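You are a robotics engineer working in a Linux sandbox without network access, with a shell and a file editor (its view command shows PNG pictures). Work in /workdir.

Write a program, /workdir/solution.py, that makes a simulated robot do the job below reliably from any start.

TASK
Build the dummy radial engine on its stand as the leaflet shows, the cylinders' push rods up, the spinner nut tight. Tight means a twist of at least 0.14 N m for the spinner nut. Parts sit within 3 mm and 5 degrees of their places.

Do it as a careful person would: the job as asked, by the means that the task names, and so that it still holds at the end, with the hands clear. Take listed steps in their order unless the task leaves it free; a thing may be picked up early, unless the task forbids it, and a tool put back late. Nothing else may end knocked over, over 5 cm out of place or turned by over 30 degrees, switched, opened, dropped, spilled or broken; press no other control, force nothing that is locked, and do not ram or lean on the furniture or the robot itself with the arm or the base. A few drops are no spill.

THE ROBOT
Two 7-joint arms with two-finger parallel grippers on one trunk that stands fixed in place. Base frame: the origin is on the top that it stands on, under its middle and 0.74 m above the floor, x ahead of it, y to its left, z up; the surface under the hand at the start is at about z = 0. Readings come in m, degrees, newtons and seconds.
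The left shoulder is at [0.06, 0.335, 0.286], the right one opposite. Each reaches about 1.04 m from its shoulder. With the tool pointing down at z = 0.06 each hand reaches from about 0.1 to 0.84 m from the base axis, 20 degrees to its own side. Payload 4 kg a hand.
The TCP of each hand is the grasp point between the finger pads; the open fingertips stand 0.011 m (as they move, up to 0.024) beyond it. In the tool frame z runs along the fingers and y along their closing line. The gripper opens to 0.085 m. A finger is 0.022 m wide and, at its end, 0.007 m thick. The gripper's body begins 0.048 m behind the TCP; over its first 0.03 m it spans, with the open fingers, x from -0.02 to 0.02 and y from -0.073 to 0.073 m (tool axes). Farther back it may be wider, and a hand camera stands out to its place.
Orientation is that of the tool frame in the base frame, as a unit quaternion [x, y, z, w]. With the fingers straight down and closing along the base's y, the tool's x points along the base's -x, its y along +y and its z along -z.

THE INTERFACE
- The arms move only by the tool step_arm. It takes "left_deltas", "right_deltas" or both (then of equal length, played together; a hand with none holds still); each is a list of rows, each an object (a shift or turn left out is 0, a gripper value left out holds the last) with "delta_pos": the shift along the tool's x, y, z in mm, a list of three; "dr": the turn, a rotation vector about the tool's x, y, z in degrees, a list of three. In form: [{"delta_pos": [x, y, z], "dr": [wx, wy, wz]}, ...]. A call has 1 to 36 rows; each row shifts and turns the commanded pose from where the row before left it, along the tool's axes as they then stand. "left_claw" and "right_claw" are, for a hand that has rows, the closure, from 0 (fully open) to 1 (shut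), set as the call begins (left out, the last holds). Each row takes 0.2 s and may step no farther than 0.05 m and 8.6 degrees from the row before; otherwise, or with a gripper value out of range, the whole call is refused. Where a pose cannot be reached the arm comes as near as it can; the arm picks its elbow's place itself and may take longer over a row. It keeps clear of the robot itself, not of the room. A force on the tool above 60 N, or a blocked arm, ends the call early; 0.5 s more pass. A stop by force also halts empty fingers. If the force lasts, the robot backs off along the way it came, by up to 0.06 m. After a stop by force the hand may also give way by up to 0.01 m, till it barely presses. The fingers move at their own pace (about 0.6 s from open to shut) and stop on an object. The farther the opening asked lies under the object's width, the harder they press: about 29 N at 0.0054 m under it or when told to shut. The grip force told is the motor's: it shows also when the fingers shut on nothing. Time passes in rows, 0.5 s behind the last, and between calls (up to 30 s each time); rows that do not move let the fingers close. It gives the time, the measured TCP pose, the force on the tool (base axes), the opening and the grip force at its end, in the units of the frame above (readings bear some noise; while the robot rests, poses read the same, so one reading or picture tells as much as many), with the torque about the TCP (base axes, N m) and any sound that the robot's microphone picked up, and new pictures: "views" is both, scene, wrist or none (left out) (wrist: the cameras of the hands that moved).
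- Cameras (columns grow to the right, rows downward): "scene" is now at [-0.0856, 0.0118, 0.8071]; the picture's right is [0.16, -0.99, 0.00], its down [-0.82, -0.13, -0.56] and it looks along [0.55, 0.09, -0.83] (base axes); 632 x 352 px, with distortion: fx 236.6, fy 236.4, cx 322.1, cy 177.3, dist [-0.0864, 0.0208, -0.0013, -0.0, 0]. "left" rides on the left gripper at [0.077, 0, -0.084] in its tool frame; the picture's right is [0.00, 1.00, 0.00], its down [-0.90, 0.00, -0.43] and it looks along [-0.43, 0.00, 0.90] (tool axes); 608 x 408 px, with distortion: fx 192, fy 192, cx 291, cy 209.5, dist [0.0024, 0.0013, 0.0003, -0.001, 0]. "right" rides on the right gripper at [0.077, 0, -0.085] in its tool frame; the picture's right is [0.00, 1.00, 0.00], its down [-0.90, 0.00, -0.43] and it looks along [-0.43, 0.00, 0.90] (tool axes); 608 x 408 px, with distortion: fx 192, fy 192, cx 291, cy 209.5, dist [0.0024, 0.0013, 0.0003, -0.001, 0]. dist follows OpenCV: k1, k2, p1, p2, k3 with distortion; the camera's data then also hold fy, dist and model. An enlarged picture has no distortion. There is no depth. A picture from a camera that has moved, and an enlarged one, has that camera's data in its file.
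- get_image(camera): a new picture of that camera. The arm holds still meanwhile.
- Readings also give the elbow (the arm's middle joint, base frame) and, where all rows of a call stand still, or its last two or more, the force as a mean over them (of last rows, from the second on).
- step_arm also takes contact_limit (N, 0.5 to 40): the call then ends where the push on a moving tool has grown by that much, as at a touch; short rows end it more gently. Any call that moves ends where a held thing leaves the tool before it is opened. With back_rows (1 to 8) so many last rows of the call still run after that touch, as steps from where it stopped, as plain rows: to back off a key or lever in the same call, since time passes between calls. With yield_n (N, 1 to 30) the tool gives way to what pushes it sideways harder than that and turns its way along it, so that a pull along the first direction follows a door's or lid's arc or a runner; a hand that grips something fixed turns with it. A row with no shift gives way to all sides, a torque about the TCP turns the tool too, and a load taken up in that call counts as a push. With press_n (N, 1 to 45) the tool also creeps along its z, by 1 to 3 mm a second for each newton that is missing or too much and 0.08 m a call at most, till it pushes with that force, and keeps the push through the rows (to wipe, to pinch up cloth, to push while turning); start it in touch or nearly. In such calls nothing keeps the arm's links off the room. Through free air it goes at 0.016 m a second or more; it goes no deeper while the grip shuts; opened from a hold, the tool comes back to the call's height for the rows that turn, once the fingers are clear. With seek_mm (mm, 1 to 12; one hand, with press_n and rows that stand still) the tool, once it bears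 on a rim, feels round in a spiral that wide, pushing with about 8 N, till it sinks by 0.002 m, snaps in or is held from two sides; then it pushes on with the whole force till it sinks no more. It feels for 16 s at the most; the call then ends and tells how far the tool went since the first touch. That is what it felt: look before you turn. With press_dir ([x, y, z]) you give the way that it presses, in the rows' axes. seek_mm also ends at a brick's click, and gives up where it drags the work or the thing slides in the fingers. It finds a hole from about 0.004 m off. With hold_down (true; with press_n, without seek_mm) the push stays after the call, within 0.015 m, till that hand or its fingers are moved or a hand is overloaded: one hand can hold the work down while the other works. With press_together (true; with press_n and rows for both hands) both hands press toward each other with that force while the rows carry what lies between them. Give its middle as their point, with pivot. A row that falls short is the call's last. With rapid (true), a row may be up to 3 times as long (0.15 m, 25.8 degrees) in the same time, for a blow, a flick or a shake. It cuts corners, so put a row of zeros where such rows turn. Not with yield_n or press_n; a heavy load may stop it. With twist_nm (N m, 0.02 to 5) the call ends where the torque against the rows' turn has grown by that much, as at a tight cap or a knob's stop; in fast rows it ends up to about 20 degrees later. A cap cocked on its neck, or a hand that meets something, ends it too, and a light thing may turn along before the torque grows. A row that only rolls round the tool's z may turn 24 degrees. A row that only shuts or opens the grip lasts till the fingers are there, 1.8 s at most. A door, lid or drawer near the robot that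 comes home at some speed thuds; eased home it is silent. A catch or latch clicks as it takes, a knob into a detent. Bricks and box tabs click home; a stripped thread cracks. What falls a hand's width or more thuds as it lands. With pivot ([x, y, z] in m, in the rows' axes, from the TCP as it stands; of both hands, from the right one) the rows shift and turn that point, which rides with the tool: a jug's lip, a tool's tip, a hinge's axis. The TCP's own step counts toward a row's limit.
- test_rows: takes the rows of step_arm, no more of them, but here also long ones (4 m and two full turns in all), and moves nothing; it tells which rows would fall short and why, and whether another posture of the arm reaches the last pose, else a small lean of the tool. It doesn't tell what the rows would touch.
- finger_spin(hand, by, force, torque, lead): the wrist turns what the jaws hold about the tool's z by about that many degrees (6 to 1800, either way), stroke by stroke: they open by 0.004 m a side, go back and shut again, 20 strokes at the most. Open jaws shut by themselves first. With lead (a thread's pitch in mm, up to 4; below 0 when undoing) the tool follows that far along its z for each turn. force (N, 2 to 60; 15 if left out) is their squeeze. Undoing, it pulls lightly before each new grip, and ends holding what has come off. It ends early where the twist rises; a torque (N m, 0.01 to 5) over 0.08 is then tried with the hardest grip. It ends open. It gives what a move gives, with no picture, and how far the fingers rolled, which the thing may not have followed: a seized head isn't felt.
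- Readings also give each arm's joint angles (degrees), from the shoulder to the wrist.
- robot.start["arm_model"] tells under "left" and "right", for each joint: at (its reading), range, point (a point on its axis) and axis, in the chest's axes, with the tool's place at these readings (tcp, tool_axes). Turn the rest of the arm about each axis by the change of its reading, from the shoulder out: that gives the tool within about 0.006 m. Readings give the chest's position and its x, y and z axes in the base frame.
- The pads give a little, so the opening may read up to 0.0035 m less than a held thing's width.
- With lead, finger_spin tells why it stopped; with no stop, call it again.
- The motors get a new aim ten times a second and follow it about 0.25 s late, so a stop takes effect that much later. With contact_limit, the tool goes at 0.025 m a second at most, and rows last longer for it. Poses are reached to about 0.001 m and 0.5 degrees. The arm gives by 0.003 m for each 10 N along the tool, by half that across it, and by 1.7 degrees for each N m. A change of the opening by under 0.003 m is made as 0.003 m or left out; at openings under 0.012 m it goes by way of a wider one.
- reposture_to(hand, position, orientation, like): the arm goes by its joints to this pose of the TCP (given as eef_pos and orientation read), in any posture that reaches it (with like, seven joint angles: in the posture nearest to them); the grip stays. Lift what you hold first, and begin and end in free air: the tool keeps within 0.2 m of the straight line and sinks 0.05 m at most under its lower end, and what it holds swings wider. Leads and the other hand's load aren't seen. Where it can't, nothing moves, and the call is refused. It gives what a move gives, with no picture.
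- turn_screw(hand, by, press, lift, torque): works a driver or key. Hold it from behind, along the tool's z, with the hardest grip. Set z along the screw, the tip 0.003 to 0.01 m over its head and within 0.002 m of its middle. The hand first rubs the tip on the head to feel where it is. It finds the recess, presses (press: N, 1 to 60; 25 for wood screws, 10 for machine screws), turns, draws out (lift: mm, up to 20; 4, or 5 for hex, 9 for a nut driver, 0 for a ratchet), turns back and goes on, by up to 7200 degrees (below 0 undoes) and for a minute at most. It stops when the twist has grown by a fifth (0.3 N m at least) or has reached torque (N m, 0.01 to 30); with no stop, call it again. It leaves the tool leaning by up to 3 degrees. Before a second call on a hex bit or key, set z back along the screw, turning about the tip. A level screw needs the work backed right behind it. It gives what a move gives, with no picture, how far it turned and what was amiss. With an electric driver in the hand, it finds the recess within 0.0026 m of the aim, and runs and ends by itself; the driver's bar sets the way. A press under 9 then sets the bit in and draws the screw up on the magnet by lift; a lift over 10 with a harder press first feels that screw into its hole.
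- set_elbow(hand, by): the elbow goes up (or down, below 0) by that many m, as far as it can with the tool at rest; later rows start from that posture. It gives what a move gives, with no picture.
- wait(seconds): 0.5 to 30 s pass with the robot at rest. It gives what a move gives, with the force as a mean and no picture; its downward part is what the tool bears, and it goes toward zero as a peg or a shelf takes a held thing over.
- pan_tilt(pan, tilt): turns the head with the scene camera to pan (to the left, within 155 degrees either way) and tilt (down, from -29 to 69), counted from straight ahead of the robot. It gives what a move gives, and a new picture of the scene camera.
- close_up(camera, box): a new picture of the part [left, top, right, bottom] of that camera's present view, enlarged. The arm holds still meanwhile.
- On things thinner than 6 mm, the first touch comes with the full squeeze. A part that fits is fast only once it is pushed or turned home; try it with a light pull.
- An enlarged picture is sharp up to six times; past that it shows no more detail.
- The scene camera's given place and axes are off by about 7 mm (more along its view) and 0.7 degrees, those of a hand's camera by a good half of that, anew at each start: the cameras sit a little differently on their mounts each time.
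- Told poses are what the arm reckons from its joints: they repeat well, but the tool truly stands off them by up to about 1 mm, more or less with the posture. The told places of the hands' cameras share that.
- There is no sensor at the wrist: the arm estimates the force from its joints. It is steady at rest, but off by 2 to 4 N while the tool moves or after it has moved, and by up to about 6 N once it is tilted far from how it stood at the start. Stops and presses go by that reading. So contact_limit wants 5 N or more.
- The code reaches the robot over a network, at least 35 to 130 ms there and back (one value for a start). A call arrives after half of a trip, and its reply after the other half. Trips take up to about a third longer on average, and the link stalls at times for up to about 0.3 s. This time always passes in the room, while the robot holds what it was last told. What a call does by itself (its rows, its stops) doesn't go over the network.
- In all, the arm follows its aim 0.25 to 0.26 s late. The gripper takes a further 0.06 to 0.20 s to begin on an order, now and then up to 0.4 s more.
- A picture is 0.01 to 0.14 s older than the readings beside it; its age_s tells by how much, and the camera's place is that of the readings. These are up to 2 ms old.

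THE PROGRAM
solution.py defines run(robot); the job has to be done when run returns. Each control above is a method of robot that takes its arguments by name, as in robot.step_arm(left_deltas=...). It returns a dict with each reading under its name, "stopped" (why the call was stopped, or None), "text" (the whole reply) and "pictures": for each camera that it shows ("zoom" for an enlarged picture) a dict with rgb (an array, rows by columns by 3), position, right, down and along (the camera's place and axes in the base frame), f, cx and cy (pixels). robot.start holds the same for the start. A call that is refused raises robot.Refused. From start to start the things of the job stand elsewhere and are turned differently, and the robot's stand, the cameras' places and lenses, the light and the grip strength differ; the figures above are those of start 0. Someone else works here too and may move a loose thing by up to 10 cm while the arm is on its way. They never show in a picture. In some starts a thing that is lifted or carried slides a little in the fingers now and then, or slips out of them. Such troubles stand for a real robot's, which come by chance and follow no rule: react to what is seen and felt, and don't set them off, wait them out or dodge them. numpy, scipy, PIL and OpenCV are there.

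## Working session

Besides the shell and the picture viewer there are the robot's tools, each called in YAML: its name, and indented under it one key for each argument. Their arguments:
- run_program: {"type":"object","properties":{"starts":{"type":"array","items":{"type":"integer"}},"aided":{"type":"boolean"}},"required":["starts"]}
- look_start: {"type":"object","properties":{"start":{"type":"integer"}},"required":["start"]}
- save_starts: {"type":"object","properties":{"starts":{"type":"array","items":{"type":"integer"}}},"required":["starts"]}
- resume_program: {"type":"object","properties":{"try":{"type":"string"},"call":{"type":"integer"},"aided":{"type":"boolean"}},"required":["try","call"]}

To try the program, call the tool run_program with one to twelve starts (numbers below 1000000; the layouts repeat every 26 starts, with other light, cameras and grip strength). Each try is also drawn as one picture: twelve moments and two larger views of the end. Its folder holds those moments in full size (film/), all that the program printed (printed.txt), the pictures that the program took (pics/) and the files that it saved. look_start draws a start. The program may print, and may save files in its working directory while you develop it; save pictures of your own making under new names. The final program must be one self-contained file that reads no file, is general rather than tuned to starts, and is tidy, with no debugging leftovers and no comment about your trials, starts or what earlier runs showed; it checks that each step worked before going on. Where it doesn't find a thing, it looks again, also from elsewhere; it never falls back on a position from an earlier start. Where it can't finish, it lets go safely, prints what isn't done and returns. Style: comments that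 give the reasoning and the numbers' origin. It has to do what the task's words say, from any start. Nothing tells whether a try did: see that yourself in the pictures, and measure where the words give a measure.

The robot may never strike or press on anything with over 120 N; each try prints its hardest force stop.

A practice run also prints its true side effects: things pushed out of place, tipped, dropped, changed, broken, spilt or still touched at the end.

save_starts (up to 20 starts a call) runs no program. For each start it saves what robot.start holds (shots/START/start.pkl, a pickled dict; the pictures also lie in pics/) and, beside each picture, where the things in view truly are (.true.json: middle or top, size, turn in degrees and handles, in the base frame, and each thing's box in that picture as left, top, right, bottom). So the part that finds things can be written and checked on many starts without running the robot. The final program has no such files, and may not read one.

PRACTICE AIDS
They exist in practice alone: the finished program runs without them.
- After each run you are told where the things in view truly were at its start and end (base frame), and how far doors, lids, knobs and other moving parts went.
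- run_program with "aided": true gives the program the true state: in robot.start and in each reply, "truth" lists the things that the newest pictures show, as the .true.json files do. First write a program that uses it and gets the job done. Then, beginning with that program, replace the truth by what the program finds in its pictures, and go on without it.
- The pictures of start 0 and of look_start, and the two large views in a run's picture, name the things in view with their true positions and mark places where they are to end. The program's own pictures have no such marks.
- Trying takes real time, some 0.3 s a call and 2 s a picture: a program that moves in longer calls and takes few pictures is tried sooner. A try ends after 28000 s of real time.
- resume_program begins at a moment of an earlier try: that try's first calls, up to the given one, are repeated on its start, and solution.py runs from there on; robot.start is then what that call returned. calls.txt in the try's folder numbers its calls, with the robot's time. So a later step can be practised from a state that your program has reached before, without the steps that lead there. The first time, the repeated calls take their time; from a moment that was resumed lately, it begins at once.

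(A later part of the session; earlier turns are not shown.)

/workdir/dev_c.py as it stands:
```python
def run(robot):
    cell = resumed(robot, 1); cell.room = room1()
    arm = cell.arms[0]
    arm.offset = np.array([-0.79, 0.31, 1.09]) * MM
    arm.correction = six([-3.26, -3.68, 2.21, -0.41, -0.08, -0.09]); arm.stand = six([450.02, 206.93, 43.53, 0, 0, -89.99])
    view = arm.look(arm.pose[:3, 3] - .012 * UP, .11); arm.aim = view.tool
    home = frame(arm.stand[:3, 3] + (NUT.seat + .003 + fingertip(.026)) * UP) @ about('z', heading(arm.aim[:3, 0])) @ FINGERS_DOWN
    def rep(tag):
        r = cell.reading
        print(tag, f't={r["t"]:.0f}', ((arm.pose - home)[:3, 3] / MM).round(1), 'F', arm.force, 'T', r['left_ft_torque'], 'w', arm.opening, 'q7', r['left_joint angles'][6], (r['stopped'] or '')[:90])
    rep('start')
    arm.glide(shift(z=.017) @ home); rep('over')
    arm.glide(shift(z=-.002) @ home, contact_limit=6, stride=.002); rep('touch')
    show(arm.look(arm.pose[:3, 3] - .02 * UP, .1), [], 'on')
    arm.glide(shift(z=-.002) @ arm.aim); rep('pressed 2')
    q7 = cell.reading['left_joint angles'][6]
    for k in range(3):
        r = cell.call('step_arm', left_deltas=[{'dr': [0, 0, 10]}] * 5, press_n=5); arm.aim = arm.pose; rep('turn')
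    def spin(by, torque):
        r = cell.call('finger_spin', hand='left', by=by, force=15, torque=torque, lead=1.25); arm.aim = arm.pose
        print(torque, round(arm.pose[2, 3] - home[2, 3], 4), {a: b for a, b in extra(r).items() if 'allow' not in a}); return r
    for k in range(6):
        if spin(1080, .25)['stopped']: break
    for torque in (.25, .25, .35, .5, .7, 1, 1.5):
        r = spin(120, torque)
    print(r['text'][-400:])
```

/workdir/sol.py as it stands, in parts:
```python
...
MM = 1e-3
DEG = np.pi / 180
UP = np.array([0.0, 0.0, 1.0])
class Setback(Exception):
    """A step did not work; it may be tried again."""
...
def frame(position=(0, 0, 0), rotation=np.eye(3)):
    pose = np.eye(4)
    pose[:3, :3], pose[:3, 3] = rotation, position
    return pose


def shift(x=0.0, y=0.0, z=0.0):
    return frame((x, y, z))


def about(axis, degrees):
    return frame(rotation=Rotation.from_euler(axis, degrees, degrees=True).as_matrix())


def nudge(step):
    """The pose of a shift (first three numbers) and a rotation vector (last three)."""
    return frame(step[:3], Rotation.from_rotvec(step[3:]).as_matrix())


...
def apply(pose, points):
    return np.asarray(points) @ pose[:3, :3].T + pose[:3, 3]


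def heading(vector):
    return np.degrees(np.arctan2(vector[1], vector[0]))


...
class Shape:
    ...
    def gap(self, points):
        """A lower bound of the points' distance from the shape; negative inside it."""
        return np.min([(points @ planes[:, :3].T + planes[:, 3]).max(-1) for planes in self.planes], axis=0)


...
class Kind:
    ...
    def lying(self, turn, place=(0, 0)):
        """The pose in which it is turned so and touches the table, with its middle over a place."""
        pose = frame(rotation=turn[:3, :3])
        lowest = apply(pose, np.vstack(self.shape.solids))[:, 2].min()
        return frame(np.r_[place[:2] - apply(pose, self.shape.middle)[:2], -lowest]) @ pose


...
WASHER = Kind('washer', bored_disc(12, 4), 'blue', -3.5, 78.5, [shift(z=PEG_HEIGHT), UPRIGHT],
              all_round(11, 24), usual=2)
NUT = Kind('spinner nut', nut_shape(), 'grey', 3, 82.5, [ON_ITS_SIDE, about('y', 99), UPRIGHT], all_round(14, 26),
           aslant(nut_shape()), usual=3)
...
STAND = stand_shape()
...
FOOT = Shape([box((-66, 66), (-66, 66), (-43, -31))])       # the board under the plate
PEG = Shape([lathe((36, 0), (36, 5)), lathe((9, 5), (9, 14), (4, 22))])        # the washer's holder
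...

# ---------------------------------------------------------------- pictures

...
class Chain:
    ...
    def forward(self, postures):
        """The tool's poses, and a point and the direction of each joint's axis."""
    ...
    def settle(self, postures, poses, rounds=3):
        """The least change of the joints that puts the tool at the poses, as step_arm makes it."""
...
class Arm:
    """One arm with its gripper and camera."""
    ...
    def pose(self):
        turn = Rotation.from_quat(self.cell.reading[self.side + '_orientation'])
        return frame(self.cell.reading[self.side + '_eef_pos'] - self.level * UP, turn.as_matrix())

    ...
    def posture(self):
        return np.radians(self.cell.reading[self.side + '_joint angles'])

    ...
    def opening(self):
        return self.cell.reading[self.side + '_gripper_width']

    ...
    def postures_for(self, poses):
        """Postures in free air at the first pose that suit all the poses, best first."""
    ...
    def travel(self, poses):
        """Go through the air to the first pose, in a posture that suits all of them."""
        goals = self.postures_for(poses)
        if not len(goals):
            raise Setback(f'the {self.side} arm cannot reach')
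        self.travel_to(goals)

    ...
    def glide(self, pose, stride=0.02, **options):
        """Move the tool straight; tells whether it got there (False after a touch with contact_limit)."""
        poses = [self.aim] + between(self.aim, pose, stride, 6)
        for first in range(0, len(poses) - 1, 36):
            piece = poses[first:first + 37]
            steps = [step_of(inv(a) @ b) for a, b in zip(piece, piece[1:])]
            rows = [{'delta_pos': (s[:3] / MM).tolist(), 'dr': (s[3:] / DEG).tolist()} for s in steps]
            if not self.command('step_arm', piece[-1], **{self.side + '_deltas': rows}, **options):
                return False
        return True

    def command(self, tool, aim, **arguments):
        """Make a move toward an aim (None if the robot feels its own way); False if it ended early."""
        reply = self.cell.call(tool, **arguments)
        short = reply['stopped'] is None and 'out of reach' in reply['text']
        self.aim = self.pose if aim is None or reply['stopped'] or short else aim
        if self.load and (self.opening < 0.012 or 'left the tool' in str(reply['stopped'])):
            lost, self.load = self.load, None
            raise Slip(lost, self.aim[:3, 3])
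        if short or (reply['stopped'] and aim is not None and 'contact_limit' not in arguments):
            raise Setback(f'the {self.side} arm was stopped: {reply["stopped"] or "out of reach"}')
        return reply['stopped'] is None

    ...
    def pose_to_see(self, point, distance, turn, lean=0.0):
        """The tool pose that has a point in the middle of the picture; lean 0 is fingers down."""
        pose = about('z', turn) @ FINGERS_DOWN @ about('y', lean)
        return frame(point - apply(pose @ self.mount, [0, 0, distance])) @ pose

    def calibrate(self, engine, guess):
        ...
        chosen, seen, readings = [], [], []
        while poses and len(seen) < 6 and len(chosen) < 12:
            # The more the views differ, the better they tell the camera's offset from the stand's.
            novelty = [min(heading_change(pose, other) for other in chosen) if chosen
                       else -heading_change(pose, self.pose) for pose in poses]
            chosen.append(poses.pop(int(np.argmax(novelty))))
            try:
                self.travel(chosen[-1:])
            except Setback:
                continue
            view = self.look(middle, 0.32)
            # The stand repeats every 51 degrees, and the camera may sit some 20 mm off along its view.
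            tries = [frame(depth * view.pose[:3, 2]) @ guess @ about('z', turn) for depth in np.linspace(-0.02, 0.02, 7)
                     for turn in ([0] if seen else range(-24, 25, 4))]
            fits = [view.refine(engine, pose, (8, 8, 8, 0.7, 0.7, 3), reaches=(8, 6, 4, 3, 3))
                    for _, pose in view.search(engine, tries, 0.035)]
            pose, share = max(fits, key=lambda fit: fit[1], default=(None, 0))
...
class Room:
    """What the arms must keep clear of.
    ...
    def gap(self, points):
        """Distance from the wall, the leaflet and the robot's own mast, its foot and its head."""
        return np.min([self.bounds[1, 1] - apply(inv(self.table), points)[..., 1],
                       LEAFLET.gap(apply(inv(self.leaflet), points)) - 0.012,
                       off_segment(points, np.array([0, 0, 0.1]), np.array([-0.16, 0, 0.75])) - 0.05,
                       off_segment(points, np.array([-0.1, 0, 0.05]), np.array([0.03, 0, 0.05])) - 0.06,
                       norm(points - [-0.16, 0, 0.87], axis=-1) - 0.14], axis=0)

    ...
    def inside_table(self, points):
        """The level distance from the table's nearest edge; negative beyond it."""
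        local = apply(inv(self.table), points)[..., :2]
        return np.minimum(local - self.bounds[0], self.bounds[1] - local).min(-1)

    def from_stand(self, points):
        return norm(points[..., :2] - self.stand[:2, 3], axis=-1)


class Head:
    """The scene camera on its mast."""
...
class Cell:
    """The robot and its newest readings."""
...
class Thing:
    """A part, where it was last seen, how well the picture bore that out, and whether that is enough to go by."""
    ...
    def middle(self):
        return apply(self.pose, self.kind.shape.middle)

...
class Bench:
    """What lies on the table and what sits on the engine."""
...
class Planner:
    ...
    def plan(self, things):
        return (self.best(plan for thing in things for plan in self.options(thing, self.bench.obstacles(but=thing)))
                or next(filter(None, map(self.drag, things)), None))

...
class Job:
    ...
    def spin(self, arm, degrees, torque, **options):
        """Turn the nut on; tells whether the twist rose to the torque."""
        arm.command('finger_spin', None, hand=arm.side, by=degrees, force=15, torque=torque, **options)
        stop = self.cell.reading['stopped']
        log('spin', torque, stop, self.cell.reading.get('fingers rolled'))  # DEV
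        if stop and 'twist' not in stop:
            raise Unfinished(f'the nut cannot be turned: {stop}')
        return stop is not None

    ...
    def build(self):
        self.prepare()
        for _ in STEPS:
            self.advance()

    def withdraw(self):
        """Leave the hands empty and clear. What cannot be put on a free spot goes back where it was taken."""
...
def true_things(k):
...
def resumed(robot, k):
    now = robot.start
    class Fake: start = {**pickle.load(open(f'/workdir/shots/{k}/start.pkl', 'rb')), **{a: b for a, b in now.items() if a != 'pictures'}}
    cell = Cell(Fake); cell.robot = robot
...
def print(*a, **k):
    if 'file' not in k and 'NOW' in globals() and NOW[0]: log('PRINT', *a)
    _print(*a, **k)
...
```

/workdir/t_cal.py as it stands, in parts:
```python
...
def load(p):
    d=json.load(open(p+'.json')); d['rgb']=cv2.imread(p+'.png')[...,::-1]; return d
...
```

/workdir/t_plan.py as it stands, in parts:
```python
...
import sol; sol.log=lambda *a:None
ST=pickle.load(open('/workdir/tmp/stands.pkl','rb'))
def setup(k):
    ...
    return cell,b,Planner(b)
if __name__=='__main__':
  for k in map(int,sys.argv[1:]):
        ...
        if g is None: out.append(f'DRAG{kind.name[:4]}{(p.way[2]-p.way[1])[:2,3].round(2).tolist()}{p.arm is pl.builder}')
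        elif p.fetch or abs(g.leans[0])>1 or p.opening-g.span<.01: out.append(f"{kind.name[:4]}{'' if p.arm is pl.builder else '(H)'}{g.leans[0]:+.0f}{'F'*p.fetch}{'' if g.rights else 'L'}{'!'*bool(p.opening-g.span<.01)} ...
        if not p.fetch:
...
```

```bash
cd /workdir && cat > t_sim.py <<'EOF'
"""Kinematic stand-in for the robot: finds planning dead ends. usage: t_sim.py first last [pslip] [v]"""
import pickle, time, sys, copy, traceback
import importlib, os
sol = importlib.import_module(os.environ.get('SOL', 'sol'))
globals().update({k: v for k, v in vars(sol).items() if not k.startswith('__')})
import builtins; print = builtins.print
ST = pickle.load(open('/workdir/tmp/stands.pkl', 'rb'))
EV = []; W = {}
class Lost(Exception): pass
for n in 'log st log_held log_fitted snapshot log_survey'.split(): setattr(sol, n, lambda *a, **k: None)
sol.print = lambda *a: EV.append('<' + ' '.join(map(str, a)).replace('Setback: ', '').replace('the ', '')[:60] + '>')
def log_plan(p):
    g = p.grasp
    EV.append(f"{p.thing.kind.name[:4]}{'' if p.arm is W['job'].builder else '(H)'}" + ('DRAG' if g is None else f"{g.leans[0]:+.0f}{'F' * p.fetch}{'' if g.rights else 'L'}{'d' * (len(p.way) > 3)}" + f"@{p.goal[0][0,3]:.2f},{p.goal[0][1,3]:.2f}" * p.fetch))
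sol.log_plan = log_plan
Cell.call = sol._call
def free_place(kind, pose, others):
    room = W['true']; body = apply(pose, kind.shape.cloud)
    pts = np.vstack([apply(t.pose, t.kind.shape.cloud) for t in others] + [apply(room.stand, FOOT.cloud)] + [apply(p, s.cloud) for s, p in W['peg']])
    feet = min(norm((body - a.chain.points[1])[:, :2], axis=1).min() for a in W['job'].cell.arms)
    return (KDTree(pts).query(body)[0].min() > 0.004 and FOOT.gap(apply(inv(room.stand), body)).min() > .002 and STAND.gap(apply(inv(room.stand), body)).min() > 0.002
            and room.gap(body).min() > 0 and feet > 0.06 and room.inside_table(body).min() > -0.01)
class Fake:
    class Refused(Exception): pass
    def __init__(s, k, rng):
        s.start = pickle.load(open(f'/workdir/shots/{k}/start.pkl', 'rb')); s.rng = rng; s.t = 0; s.slip_at = None
        s.r = {a: b for a, b in s.start.items() if a != 'pictures'}
    def arm(s, side): return W['job'].cell.arms[side == 'right']
    def put(s, side, q):
        T = s.arm(side).chain.forward(q[None])[0][0]
        s.r.update({side + '_joint angles': np.degrees(q), side + '_eef_pos': T[:3, 3], side + '_orientation': Rotation.from_matrix(T[:3, :3]).as_quat()})
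        return T
    def reply(s, **k): return {**s.r, 't': s.t, 'stopped': None, 'text': '', **k}
    def tick(s, side, dt, T):
        s.t += dt; arm = s.arm(side)
        if s.slip_at and arm.load and s.t > s.slip_at:
            s.slip_at = None; kind = arm.load; at = T @ arm.held; room = W['true']; h = at[2, 3]
            r = room.from_stand(at[:3, 3])
            if r < 0.1:
                if h < 0.09 and r < .045 or r < 0.006: return False       # on its way in
                raise Lost(f'fell on the engine ({kind.name})')
            if room.inside_table(at[:3, 3]) < 0: raise Lost(f'fell off ({kind.name})')
            for n in range(200):
                rest = kind.rests[s.rng.integers(len(kind.rests))] if h > 0.05 and s.rng.random() < .6 else kind.rests[0 if kind is NUT else -1 if kind is WASHER else 0]
                if kind is WASHER: rest = kind.rests[1]
                pose = kind.lying(about('z', s.rng.uniform(0, 360)) @ rest, at[:2, 3] + s.rng.normal(0, (0.2 if kind is NUT else 0.1) * h + n * .0003, 2))
                if free_place(kind, pose, W['things']): break
            W['things'].append(Thing(kind, pose, 2.3)); s.r[side + '_gripper_width'] = 0.0
            EV.append(f'[slip up={pose[2,2]:.1f} {pose[:2,3].round(2)}]'); return True
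    def reposture_to(s, hand, position, orientation, like):
        arm = s.arm(hand); q0 = arm.posture; T = frame(position, Rotation.from_quat(orientation).as_matrix())
        q = arm.chain.settle(np.radians(like)[None] + s.rng.normal(0, 1.5 * DEG, 7), T, 5)[0][0]
        for qq in np.linspace(q0, q, 11)[1:]:
            if s.tick(hand, (np.abs(q - q0).max() / DEG / 20 + .8) / 10, s.put(hand, qq)): return s.reply(stopped='the held thing left the tool')
        job = W['job']; p = job.plan
        if p and not arm.load and W['moves'] and p.thing.kind is not WASHER and s.rng.random() < 0.08:
            true = min(W['things'], key=lambda t: norm(t.middle - p.thing.middle), default=None)
            for _ in range(50 if true and true.kind is not WASHER else 0):
                pose = frame(about('z', s.rng.uniform(0, 360))[:3, 0] * s.rng.uniform(.03, .1) + true.middle) @ about('z', s.rng.uniform(-15, 15)) @ frame(-true.middle) @ true.pose
                mid = apply(pose, true.kind.shape.middle)
                if (free_place(true.kind, pose, [t for t in W['things'] if t is not true]) and W['true'].from_stand(mid) > .11 and W['true'].inside_table(mid) > .04 and W['true'].gap(mid) > .02):
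                    true.pose = pose; W['moves'] -= 1; EV.append(f'[moved {true.kind.name[:4]} {mid[:2].round(2)}]'); break
        return s.reply()
    def step_arm(s, **a):
        side = 'left' if 'left_deltas' in a else 'right'; arm = s.arm(side); q = arm.posture; T = arm.aim; p = W['job'].plan
        if side + '_claw' in a:
            w = 0.085 * (1 - a[side + '_claw']); s.t += .6
            if w == 0 and p and p.grasp:
                true = [t for t in W['things'] if norm(t.middle - p.thing.middle) < .005]
                if true:
                    W['things'].remove(true[0]); w = p.grasp.span
                    s.slip_at = s.t + s.rng.uniform(1, 8) if s.rng.random() < W['pslip'] else None
            s.r[side + '_gripper_width'] = w
        for row in a[side + '_deltas']:
            T = T @ nudge(np.r_[np.array(row.get('delta_pos', [0, 0, 0])) * MM, np.array(row.get('dr', [0, 0, 0])) * DEG])
            qq, ok = arm.chain.settle(q[None], T, 5)
            if not ok[0] or (qq[0] < arm.chain.low).any() or (qq[0] > arm.chain.high).any(): return s.reply(text='out of reach')
            q = qq[0]
            if s.tick(side, 0.5 if 'contact_limit' in a else 0.2, s.put(side, q)): return s.reply(stopped='the held thing left the tool')
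        s.t += .5
        return s.reply()
    def finger_spin(s, **a): s.t += 50; s.slip_at = None; return s.reply(stopped='twist', **{'fingers rolled': 3})
    def wait(s, seconds): s.t += seconds; return s.reply()
def survey(self, camera, around, radius, again=None):
    if isinstance(camera, Head): radius, sure = 0.9, False
    else: radius, sure = max(radius, .1), True
    near = lambda t: norm(t.middle - around) < radius
    same = lambda a, b: a.kind is b.kind and norm(a.pose - b.pose) < .01
    if sure: self.things = [t for t in self.things if t is not again and (not near(t) or any(same(t, u) for u in W['things']))]
    self.things += [Thing(t.kind, t.pose, 2.3, sure) for t in W['things'] if near(t) and not any(same(t, u) for u in self.things)]
    self.peg = W['peg']
Bench.survey = survey; Bench.refine_leaflet = lambda *a: None; Arm.look = lambda *a: None; Head.align = lambda *a: None
def calibrate(self, engine, guess):
    poses = [self.pose_to_see(guess[:3, 3] + .02 * UP, .3, turn, 30) for turn in range(0, 360, 30)]
    poses = [p for p in poses if len(self.postures_for([p]))]
    if not poses: raise Setback('no cal')
    self.travel([poses[W['rng'].integers(len(poses))]]); return guess
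Arm.calibrate = calibrate
Job.measure_load = Job.is_seated = lambda *a: True; Job.square_up = lambda *a: None
_let = Job.let_go
def let_go(self, arm, *a):
    p = arm.plan
    if self.bench.things and self.bench.things[-1].pose is p.goal[0]: W['things'].append(Thing(p.thing.kind, p.goal[0], 2.3))
    _let(self, arm, *a)
Job.let_go = let_go
_drag = Job.drag
def drag(self, plan):
    min(W['things'], key=lambda t: norm(t.middle - plan.thing.middle)).pose = plan.goal[0]; _drag(self, plan)
Job.drag = drag
def episode(n, pslip):
    k = n % 26; rng = np.random.default_rng(n); EV.clear()
    robot = Fake(k, rng); cell = Cell(robot); p, table, bounds = ST[k]; things, lf = true_things(k)
    stand = frame(p - [.002, 0, 0]) @ about('z', round(heading(table[:3, 1]) / 5) * 5); table = about('z', heading(stand[:3, 0]) - 90)
    leaflet = frame(np.r_[lf['centre'][:2], 0]) @ about('z', lf['yaw'] + 180) @ shift(y=.0965)
    b = np.array(bounds); y = stand[:3, 3] @ table[:3, 1]; b[:, 1] = y - .25, y + .65
    W.update(true=Room(stand, leaflet, table, b), things=things, rng=rng, moves=2, pslip=pslip, peg=[(PEG, frame(t.pose[:3, 3] * [1, 1, 0])) for t in things if t.kind is WASHER])
    b = b.copy(); b[1, 1] = max(y + rng.uniform(.622, .657), *(a.chain.points[1] @ table[:3, 1] + .095 for a in cell.arms)); b[0, 1] += rng.uniform(-.022, .007)
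    cell.room = Room(stand, leaflet @ shift(*rng.normal(0, .003, 2)), table, b)
    for a in cell.arms: a.random = np.random.default_rng(n)
    job = W['job'] = Job(cell); t0 = time.process_time()
    try: job.build(); job.withdraw(); res = 'ok'
    except Lost as e: res = f'LOST {e}'
    except (Setback, Unfinished) as e:
        res = f'FAIL {e} ' + str([(t.middle[:2].round(3).tolist(), round(t.pose[2, 2], 1), round(heading(t.pose[:3, 0]))) for t in things if t.kind is job.bench.due]).replace('np.float64', '')
    except Exception: res = 'CRASH ' + traceback.format_exc()
    odd = sum(e[0] == '<' and 'slipped' not in e for e in EV)
    return f'{n} L{k} {res} odd={odd} n={len(EV)} t={robot.t:.0f} cpu={time.process_time() - t0:.0f} | ' + ' '.join(EV)
if __name__ == '__main__':
    for n in range(int(sys.argv[1]), int(sys.argv[2])): print(episode(n, float(sys.argv[3]) if len(sys.argv) > 3 else 0), flush=True)
EOF
export OMP_NUM_THREADS=1 OPENBLAS_NUM_THREADS=1; (timeout 500 python t_sim.py 0 10 0.05 > tmp/s1.txt & timeout 500 python t_sim.py 13 23 0.05 > tmp/s2.txt; wait); cat tmp/s1.txt tmp/s2.txt | cut -c1-420
```

```text
0 L0 ok odd=0 n=20 t=614 cpu=33 | cyli+0F@0.27,-0.03 cyli+0 cyli+0 cyli+0 cyli+0 cyli+0 cyli+0 cyli+0 cove+0 igni+0 driv+15 prop+30 wash+0 spin+0FL@0.59,0.31 spin-30F@0.39,-0.00 spin+0 [moved spin [0.39 0.07]] spin+30F@0.39,-0.00 [moved spin [0.35 0.05]] spin+0
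1 L1 ok odd=0 n=26 t=678 cpu=13 | cyli+0 cyli+0 cyli+0 cyli+0 cyli+0 cyli+15 cyli+30F@0.64,0.22 cyli+0 cove+15 igni+0 [moved igni [0.34 0.18]] igni+0d [slip up=1.0 [0.33 0.18]] <ignition ring slipped out.> igni+0 [moved igni [0.24 0.2 ]] igni+15 driv+15 driv+15 prop+0 [slip up=1.0 [0.4  0.36]] <propeller slipped out.> prop+0 wash+30 spin-30F@0.63,0.24 spin+0
2 L2 ok odd=0 n=20 t=596 cpu=10 | cyli+15Fd@0.31,-0.02 cyli+0 cyli+0 [moved cyli [ 0.24 -0.02]] cyli+0 cyli+0 cyli+0 cyli+0 cyli+0 [moved cyli [ 0.28 -0.3 ]] cyli+0 cyli+0F@0.28,0.02 cyli+0 cove+0 igni+15 driv+0 prop+0 wash+0 spin-30F@0.66,0.18 spin+0
3 L3 ok odd=0 n=18 t=608 cpu=11 | driv+0F@0.63,0.15 propDRAG cyli+0 [moved cyli [0.53 0.12]] cyli+0 cyli+0 cyli+0 cyli+0 cyli-15 cyli+15 cyli-30 cove+15 igni+30 driv+0 prop+0 wash+15 spin-30F@0.57,0.24 spin+0
4 L4 ok odd=0 n=20 t=669 cpu=25 | spin(H)+30FLd@0.61,0.20 [moved prop [0.39 0.29]] propDRAG cyli+0 cyli+0 cyli+0 cyli+0 cyli+0 cyli+0 cyli-15 cove+15 igni+45 driv+30 prop+0 [moved prop [0.45 0.33]] prop+0 wash+30 spin+0FL@0.60,0.19 spin+60F@0.60,0.21 spin+0
5 L5 ok odd=0 n=22 t=649 cpu=14 | driv+0F@0.66,0.27 prop(H)DRAG cyli+0 [moved cyli [0.41 0.34]] [moved cyli [0.47 0.27]] cyli-15d cyli+0 cyli+0 cyli+0 cyli+0 cyli+0 cyli-15 cove+0 igni+15 driv+0 prop+15 [slip up=1.0 [0.23 0.19]] <propeller slipped out.> prop+15 wash+45 spin-30F@0.60,0.12 spin+0
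6 L6 ok odd=0 n=20 t=640 cpu=16 | cyli+0 [moved cyli [0.65 0.2 ]] cyli+0 cyli+0 cyli+15 cyli+15 cyli+0F@0.64,0.29 cyli+0 cyli+0 cyli+15F@0.66,0.21 cyli+0 cove+15 igni+0 driv+0 prop+0 wash+45 spin+15FL@0.26,0.13 [moved spin [0.21 0.12]] spin-30F@0.63,0.18 spin+0
7 L7 ok odd=0 n=20 t=693 cpu=14 | cyli+0 cyli+0F@0.46,0.34 propDRAG cyli+0 cyli+0 cyli+0 cyli+0 cyli+0 [moved cyli [0.42 0.27]] cyli+45Fd@0.58,0.23 cyli+0 cyli+0 cove+15 igni+45 driv+15 prop+0 wash+15 spin+0FL@0.60,0.19 spin+60F@0.60,0.21 spin+0
8 L8 ok odd=0 n=22 t=700 cpu=16 | spin+15FLd@0.55,0.32 cyli+0 cyli+0 cyli+0 [slip up=0.0 [0.58 0.11]] <cylinder slipped out.> cyli+0 cyli+15 cyli+0F@0.66,0.21 cyli+0 cyli+0F@0.63,0.18 cyli+0 cyli-30F@0.60,0.12 cyli+0 cove+15 igni+30 driv+0 prop+0 wash+30 spin+60F@0.60,0.21 spin+60F@0.60,0.21 spin+0
9 L9 ok odd=0 n=21 t=703 cpu=16 | driv+0F@0.48,0.21 cyli+15Fd@0.42,0.33 cyli+0 cyli+0 cyli+0 cyli+0 [moved cyli [0.44 0.37]] cyli+0 cyli+0 cyli+0 cyli+0 cove+15 igni+30 driv+0 prop(H)+0Fd@0.51,0.15 [moved prop [0.32 0.34]] prop+0 wash+45 spin-15FL@0.47,0.20 spin-45F@0.48,0.21 spin+0
13 L13 ok odd=0 n=39 t=957 cpu=27 | cyli+0F@0.27,-0.09 cyli+0F@0.22,-0.05 cyli+0 cyli+0 cyli+0 [moved cyli [0.25 0.04]] cyli+0 cyli+15 cyli+30F@0.28,-0.07 cyli+0 [slip up=0.0 [ 0.35 -0.11]] <cylinder slipped out.> cyli+15FLd@0.28,-0.07 cyli-30F@0.40,-0.37 cyli+0 cyli+45F@0.22,-0.01 cyli+0 [slip up=-1.0 [ 0.21 -0.01]] <cylinder slipped out.> cyli+45FL@0.39,-0.39 cyli+45F@0.41,-0.37 cyli+0 cyli-30F@0.32,-0.07 cyli+0 co
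14 L14 ok odd=0 n=20 t=663 cpu=12 | spin+30FLd@0.62,0.29 cyli+0 [slip up=1.0 [0.63 0.36]] <cylinder slipped out.> cyli+0 cyli+0 cyli+0 cyli+0 [moved cyli [0.52 0.24]] cyli+0 cyli-15 cyli-15 cyli+0 cove+30 igni+15 driv+0 prop+0 wash+15 spin-30F@0.63,0.21 spin+0
15 L15 LOST fell on the engine (cover) odd=0 n=11 t=250 cpu=6 | cyli+0 propDRAG [moved prop [0.55 0.3 ]] cyli+0 cyli+0 cyli+0 cyli+0 cyli+0 cyli+30F@0.65,0.19 cyli+0 cove+15
16 L16 ok odd=0 n=19 t=663 cpu=15 | cyli+15F@0.67,0.32 cyli+0 cyli+0 cyli+0 cyli+0 cyli+0 cyli+15 cyli+30F@0.64,0.20 cyli+0 cove+0 igni+0 driv+45 prop+0 wash+30 spin+30FL@0.63,0.19 [moved spin [0.6  0.15]] spin+30FL@0.63,0.16 spin+60F@0.63,0.18 spin+0
17 L17 ok odd=0 n=26 t=710 cpu=18 | cyli+0d cyli+0 cyli+0 cyli+15 cyli-30 cyli+0F@0.65,-0.13 cyli+0 [moved cyli [ 0.57 -0.21]] cyli+15d cyli+30F@0.63,-0.12 cyli+0 cove+0 igni+0 driv+0 prop+0 wash+0 spin+60F@0.66,-0.18 [moved spin [ 0.82 -0.08]] spin+15FL@0.66,-0.13 spin+60F@0.66,-0.18 spin+0 [slip up=0.0 [ 0.6  -0.17]] <spinner nut slipped out.> spin-15FL@0.66,-0.16 spin+60F@0.66,-0.18 spin+0
18 L18 LOST fell on the engine (washer) odd=0 n=20 t=444 cpu=10 | driv+0F@0.63,0.24 [slip up=0.0 [0.58 0.2 ]] <drive hub slipped out.> propDRAG cyli+0 cyli+0 driv-30F@0.66,0.21 cyli+0 cyli+0 cyli+15 cyli-15 [moved cyli [0.78 0.23]] cyli+0 cyli+15F@0.68,0.32 cyli+0 cove+0 igni+0 driv+0 prop+0 wash+15
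19 L19 ok odd=0 n=20 t=658 cpu=19 | cyli+30Fd@0.61,-0.23 [moved cyli [ 0.37 -0.32]] [moved cyli [ 0.34 -0.33]] cyli+0 cyli+0 cyli-15 cyli-30 cyli-45 cyli+30F@0.63,-0.21 cyli+0 cyli+45F@0.64,-0.26 cyli+0 cove+15 igni+15 driv+0 prop+0 wash+0 spin+0FL@0.62,-0.13 spin-45F@0.63,-0.15 spin+0
20 L20 ok odd=0 n=27 t=744 cpu=23 | cyli+0 cyli+0 [moved cyli [ 0.29 -0.19]] cyli(H)+15Fd@0.24,-0.09 cyli+0 cyli+15 cyli-15 cyli-45 cyli+30F@0.26,-0.04 [moved cyli [ 0.12 -0.14]] cyli+30F@0.26,-0.05 [slip up=1.0 [ 0.18 -0.16]] <cylinder slipped out.> cyli+30F@0.25,-0.04 [slip up=1.0 [ 0.19 -0.15]] <cylinder slipped out.> cyli+0 cyli+30F@0.26,-0.04 cyli+0 cove+0 igni+15 driv+0 prop+0 wash+0 spin+0FL@0.60,-0.16 spin+60
21 L21 LOST fell on the engine (cylinder) odd=0 n=11 t=133 cpu=5 | cyli+0 [moved cyli [0.7  0.25]] cyli+0 cyli+0 [slip up=1.0 [0.53 0.3 ]] <cylinder slipped out.> cyli+0 cyli+0 cyli+0 [moved cyli [0.57 0.24]] cyli+0d
22 L22 ok odd=0 n=20 t=611 cpu=14 | cyli+0F@0.63,0.26 [slip up=1.0 [0.64 0.29]] <cylinder slipped out.> cyli+0 cyli+0 cyli+0 cyli+0 cyli+0 cyli+0 cyli+0 cove+15 igni+30 driv+15 [moved driv [0.15 0.13]] driv+15 prop+15 wash+30 spin+0FL@0.60,0.16 spin+60F@0.60,0.18 spin+0
```

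```bash
cd /workdir && cp sol.py sol_bg.py && sed -i "s/raise Lost(f'fell on the engine ({kind.name})')/EV.append('[ENGINE]'); return False/" t_sim.py && (OMP_NUM_THREADS=1 OPENBLAS_NUM_THREADS=1 SOL=sol_bg nohup nice python t_sim.py 26 182 0.04 > tmp/s3.txt 2>&1 &) ; for d in runs/02[0-9]* runs/03*; do [ -f $d/log.txt ] && awk -v d=$d '/ shut /{t=$1} /left the tool/{print d, $1-t, $0}' $d/log.txt; done | sed -E 's/stopped.*measured one//; s/array//g; s/ +/ /g' | cut -c1-170; for d in runs/02[0-9]* runs/03*; do [ -f $d/log.txt ] && grep -c " shut " $d/log.txt; done | awk '{s+=$1} END{print s, NR}'; grep -h "slipped" runs/02[0-9]*/printed.txt runs/03*/printed.txt | sort | uniq -c
```

```text
runs/020_start7 2 288 ! step_arm None [(([0.61 , 0.105, 0.029]), ([0.61 , 0.105, 0.094]), 0.0, 'cylinder')]
runs/020_start7 3 612 ! step_arm None []
runs/020_start7 3 612 PRINT Setback: the left arm was .
runs/020_start7 4 750 ! reposture_to None [(([0.597, 0.206, 0.106]), ([0.6 , 0.207, 0.123]), 0.0, 'spinner nut')]
runs/020_start8 4 338 ! reposture_to None [(([0.541, 0.141, 0.111]), ([0.523, 0.134, 0.139]), 0.0, 'cylinder')]
runs/028_start4 3 555 ! reposture_to None [(([0.114, 0.137, 0.123]), ([0.261, 0.098, 0.185]), 0.0, 'cover')]
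runs/028_start45 3 175 ! step_arm None [(([ 0.326, -0.278, 0.034]), ([ 0.326, -0.278, 0.108]), 0.0, 'cylinder')]
runs/028_start5 7 123 ! step_arm None [(([0.63 , 0.12 , 0.126]), ([0.63, 0.12, 0.07]), 0.0, 'drive hub')]
runs/028_start54 1 484 ! step_arm None [(([0.746, 0.198, 0.031]), ([0.745, 0.198, 0.115]), 0.0, 'spinner nut')]
runs/028_start54 8 520 ! step_arm None [(([0.66 , 0.18 , 0.128]), ([0.66 , 0.18 , 0.062]), 0.0, 'spinner nut')]
runs/028_start8 1 671 ! step_arm None [(([ 0.124, -0.211, 0.029]), ([ 0.124, -0.211, 0.104]), 0.0, 'spinner nut')]
runs/033_start11 8 654 ! reposture_to None [(([0.267, 0.148, 0.159]), ([ 0.16 , -0.092, 0.211]), 0.0, 'spinner nut')]
runs/033_start21 2 516 ! step_arm None [(([0.132, 0.168, 0.043]), ([0.131, 0.168, 0.123]), 0.0, 'cover')]
runs/033_start21 7 540 ! reposture_to None [(([0.125, 0.168, 0.123]), ([0.211, 0.13 , 0.149]), 0.0, 'cover')]
runs/033_start25 18 469 ! reposture_to None [(([0.449, 0.206, 0.266]), ([0.625, 0.266, 0.132]), 0.0, 'propeller')]
runs/033_start25 4 589 ! reposture_to None [(([0.63 , 0.224, 0.168]), ([0.64 , 0.211, 0.288]), 0.0, 'spinner nut')]
runs/034_start208 5 378 ! reposture_to None [(([0.805, 0.253, 0.108]), ([0.545, 0.17 , 0.213]), 0.0, 'drive hub')]
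runs/034_start231 75 812 ! reposture_to None [(([ 0.019, -0.19 , 0.103]), ([ 0.021, -0.184, 0.105]), 0.0, 'spinner nut')]
779 54
      3 Setback: the cover slipped out.
      3 Setback: the cylinder slipped out.
      2 Setback: the drive hub slipped out.
      1 Setback: the propeller slipped out.
      6 Setback: the spinner nut slipped out.
```

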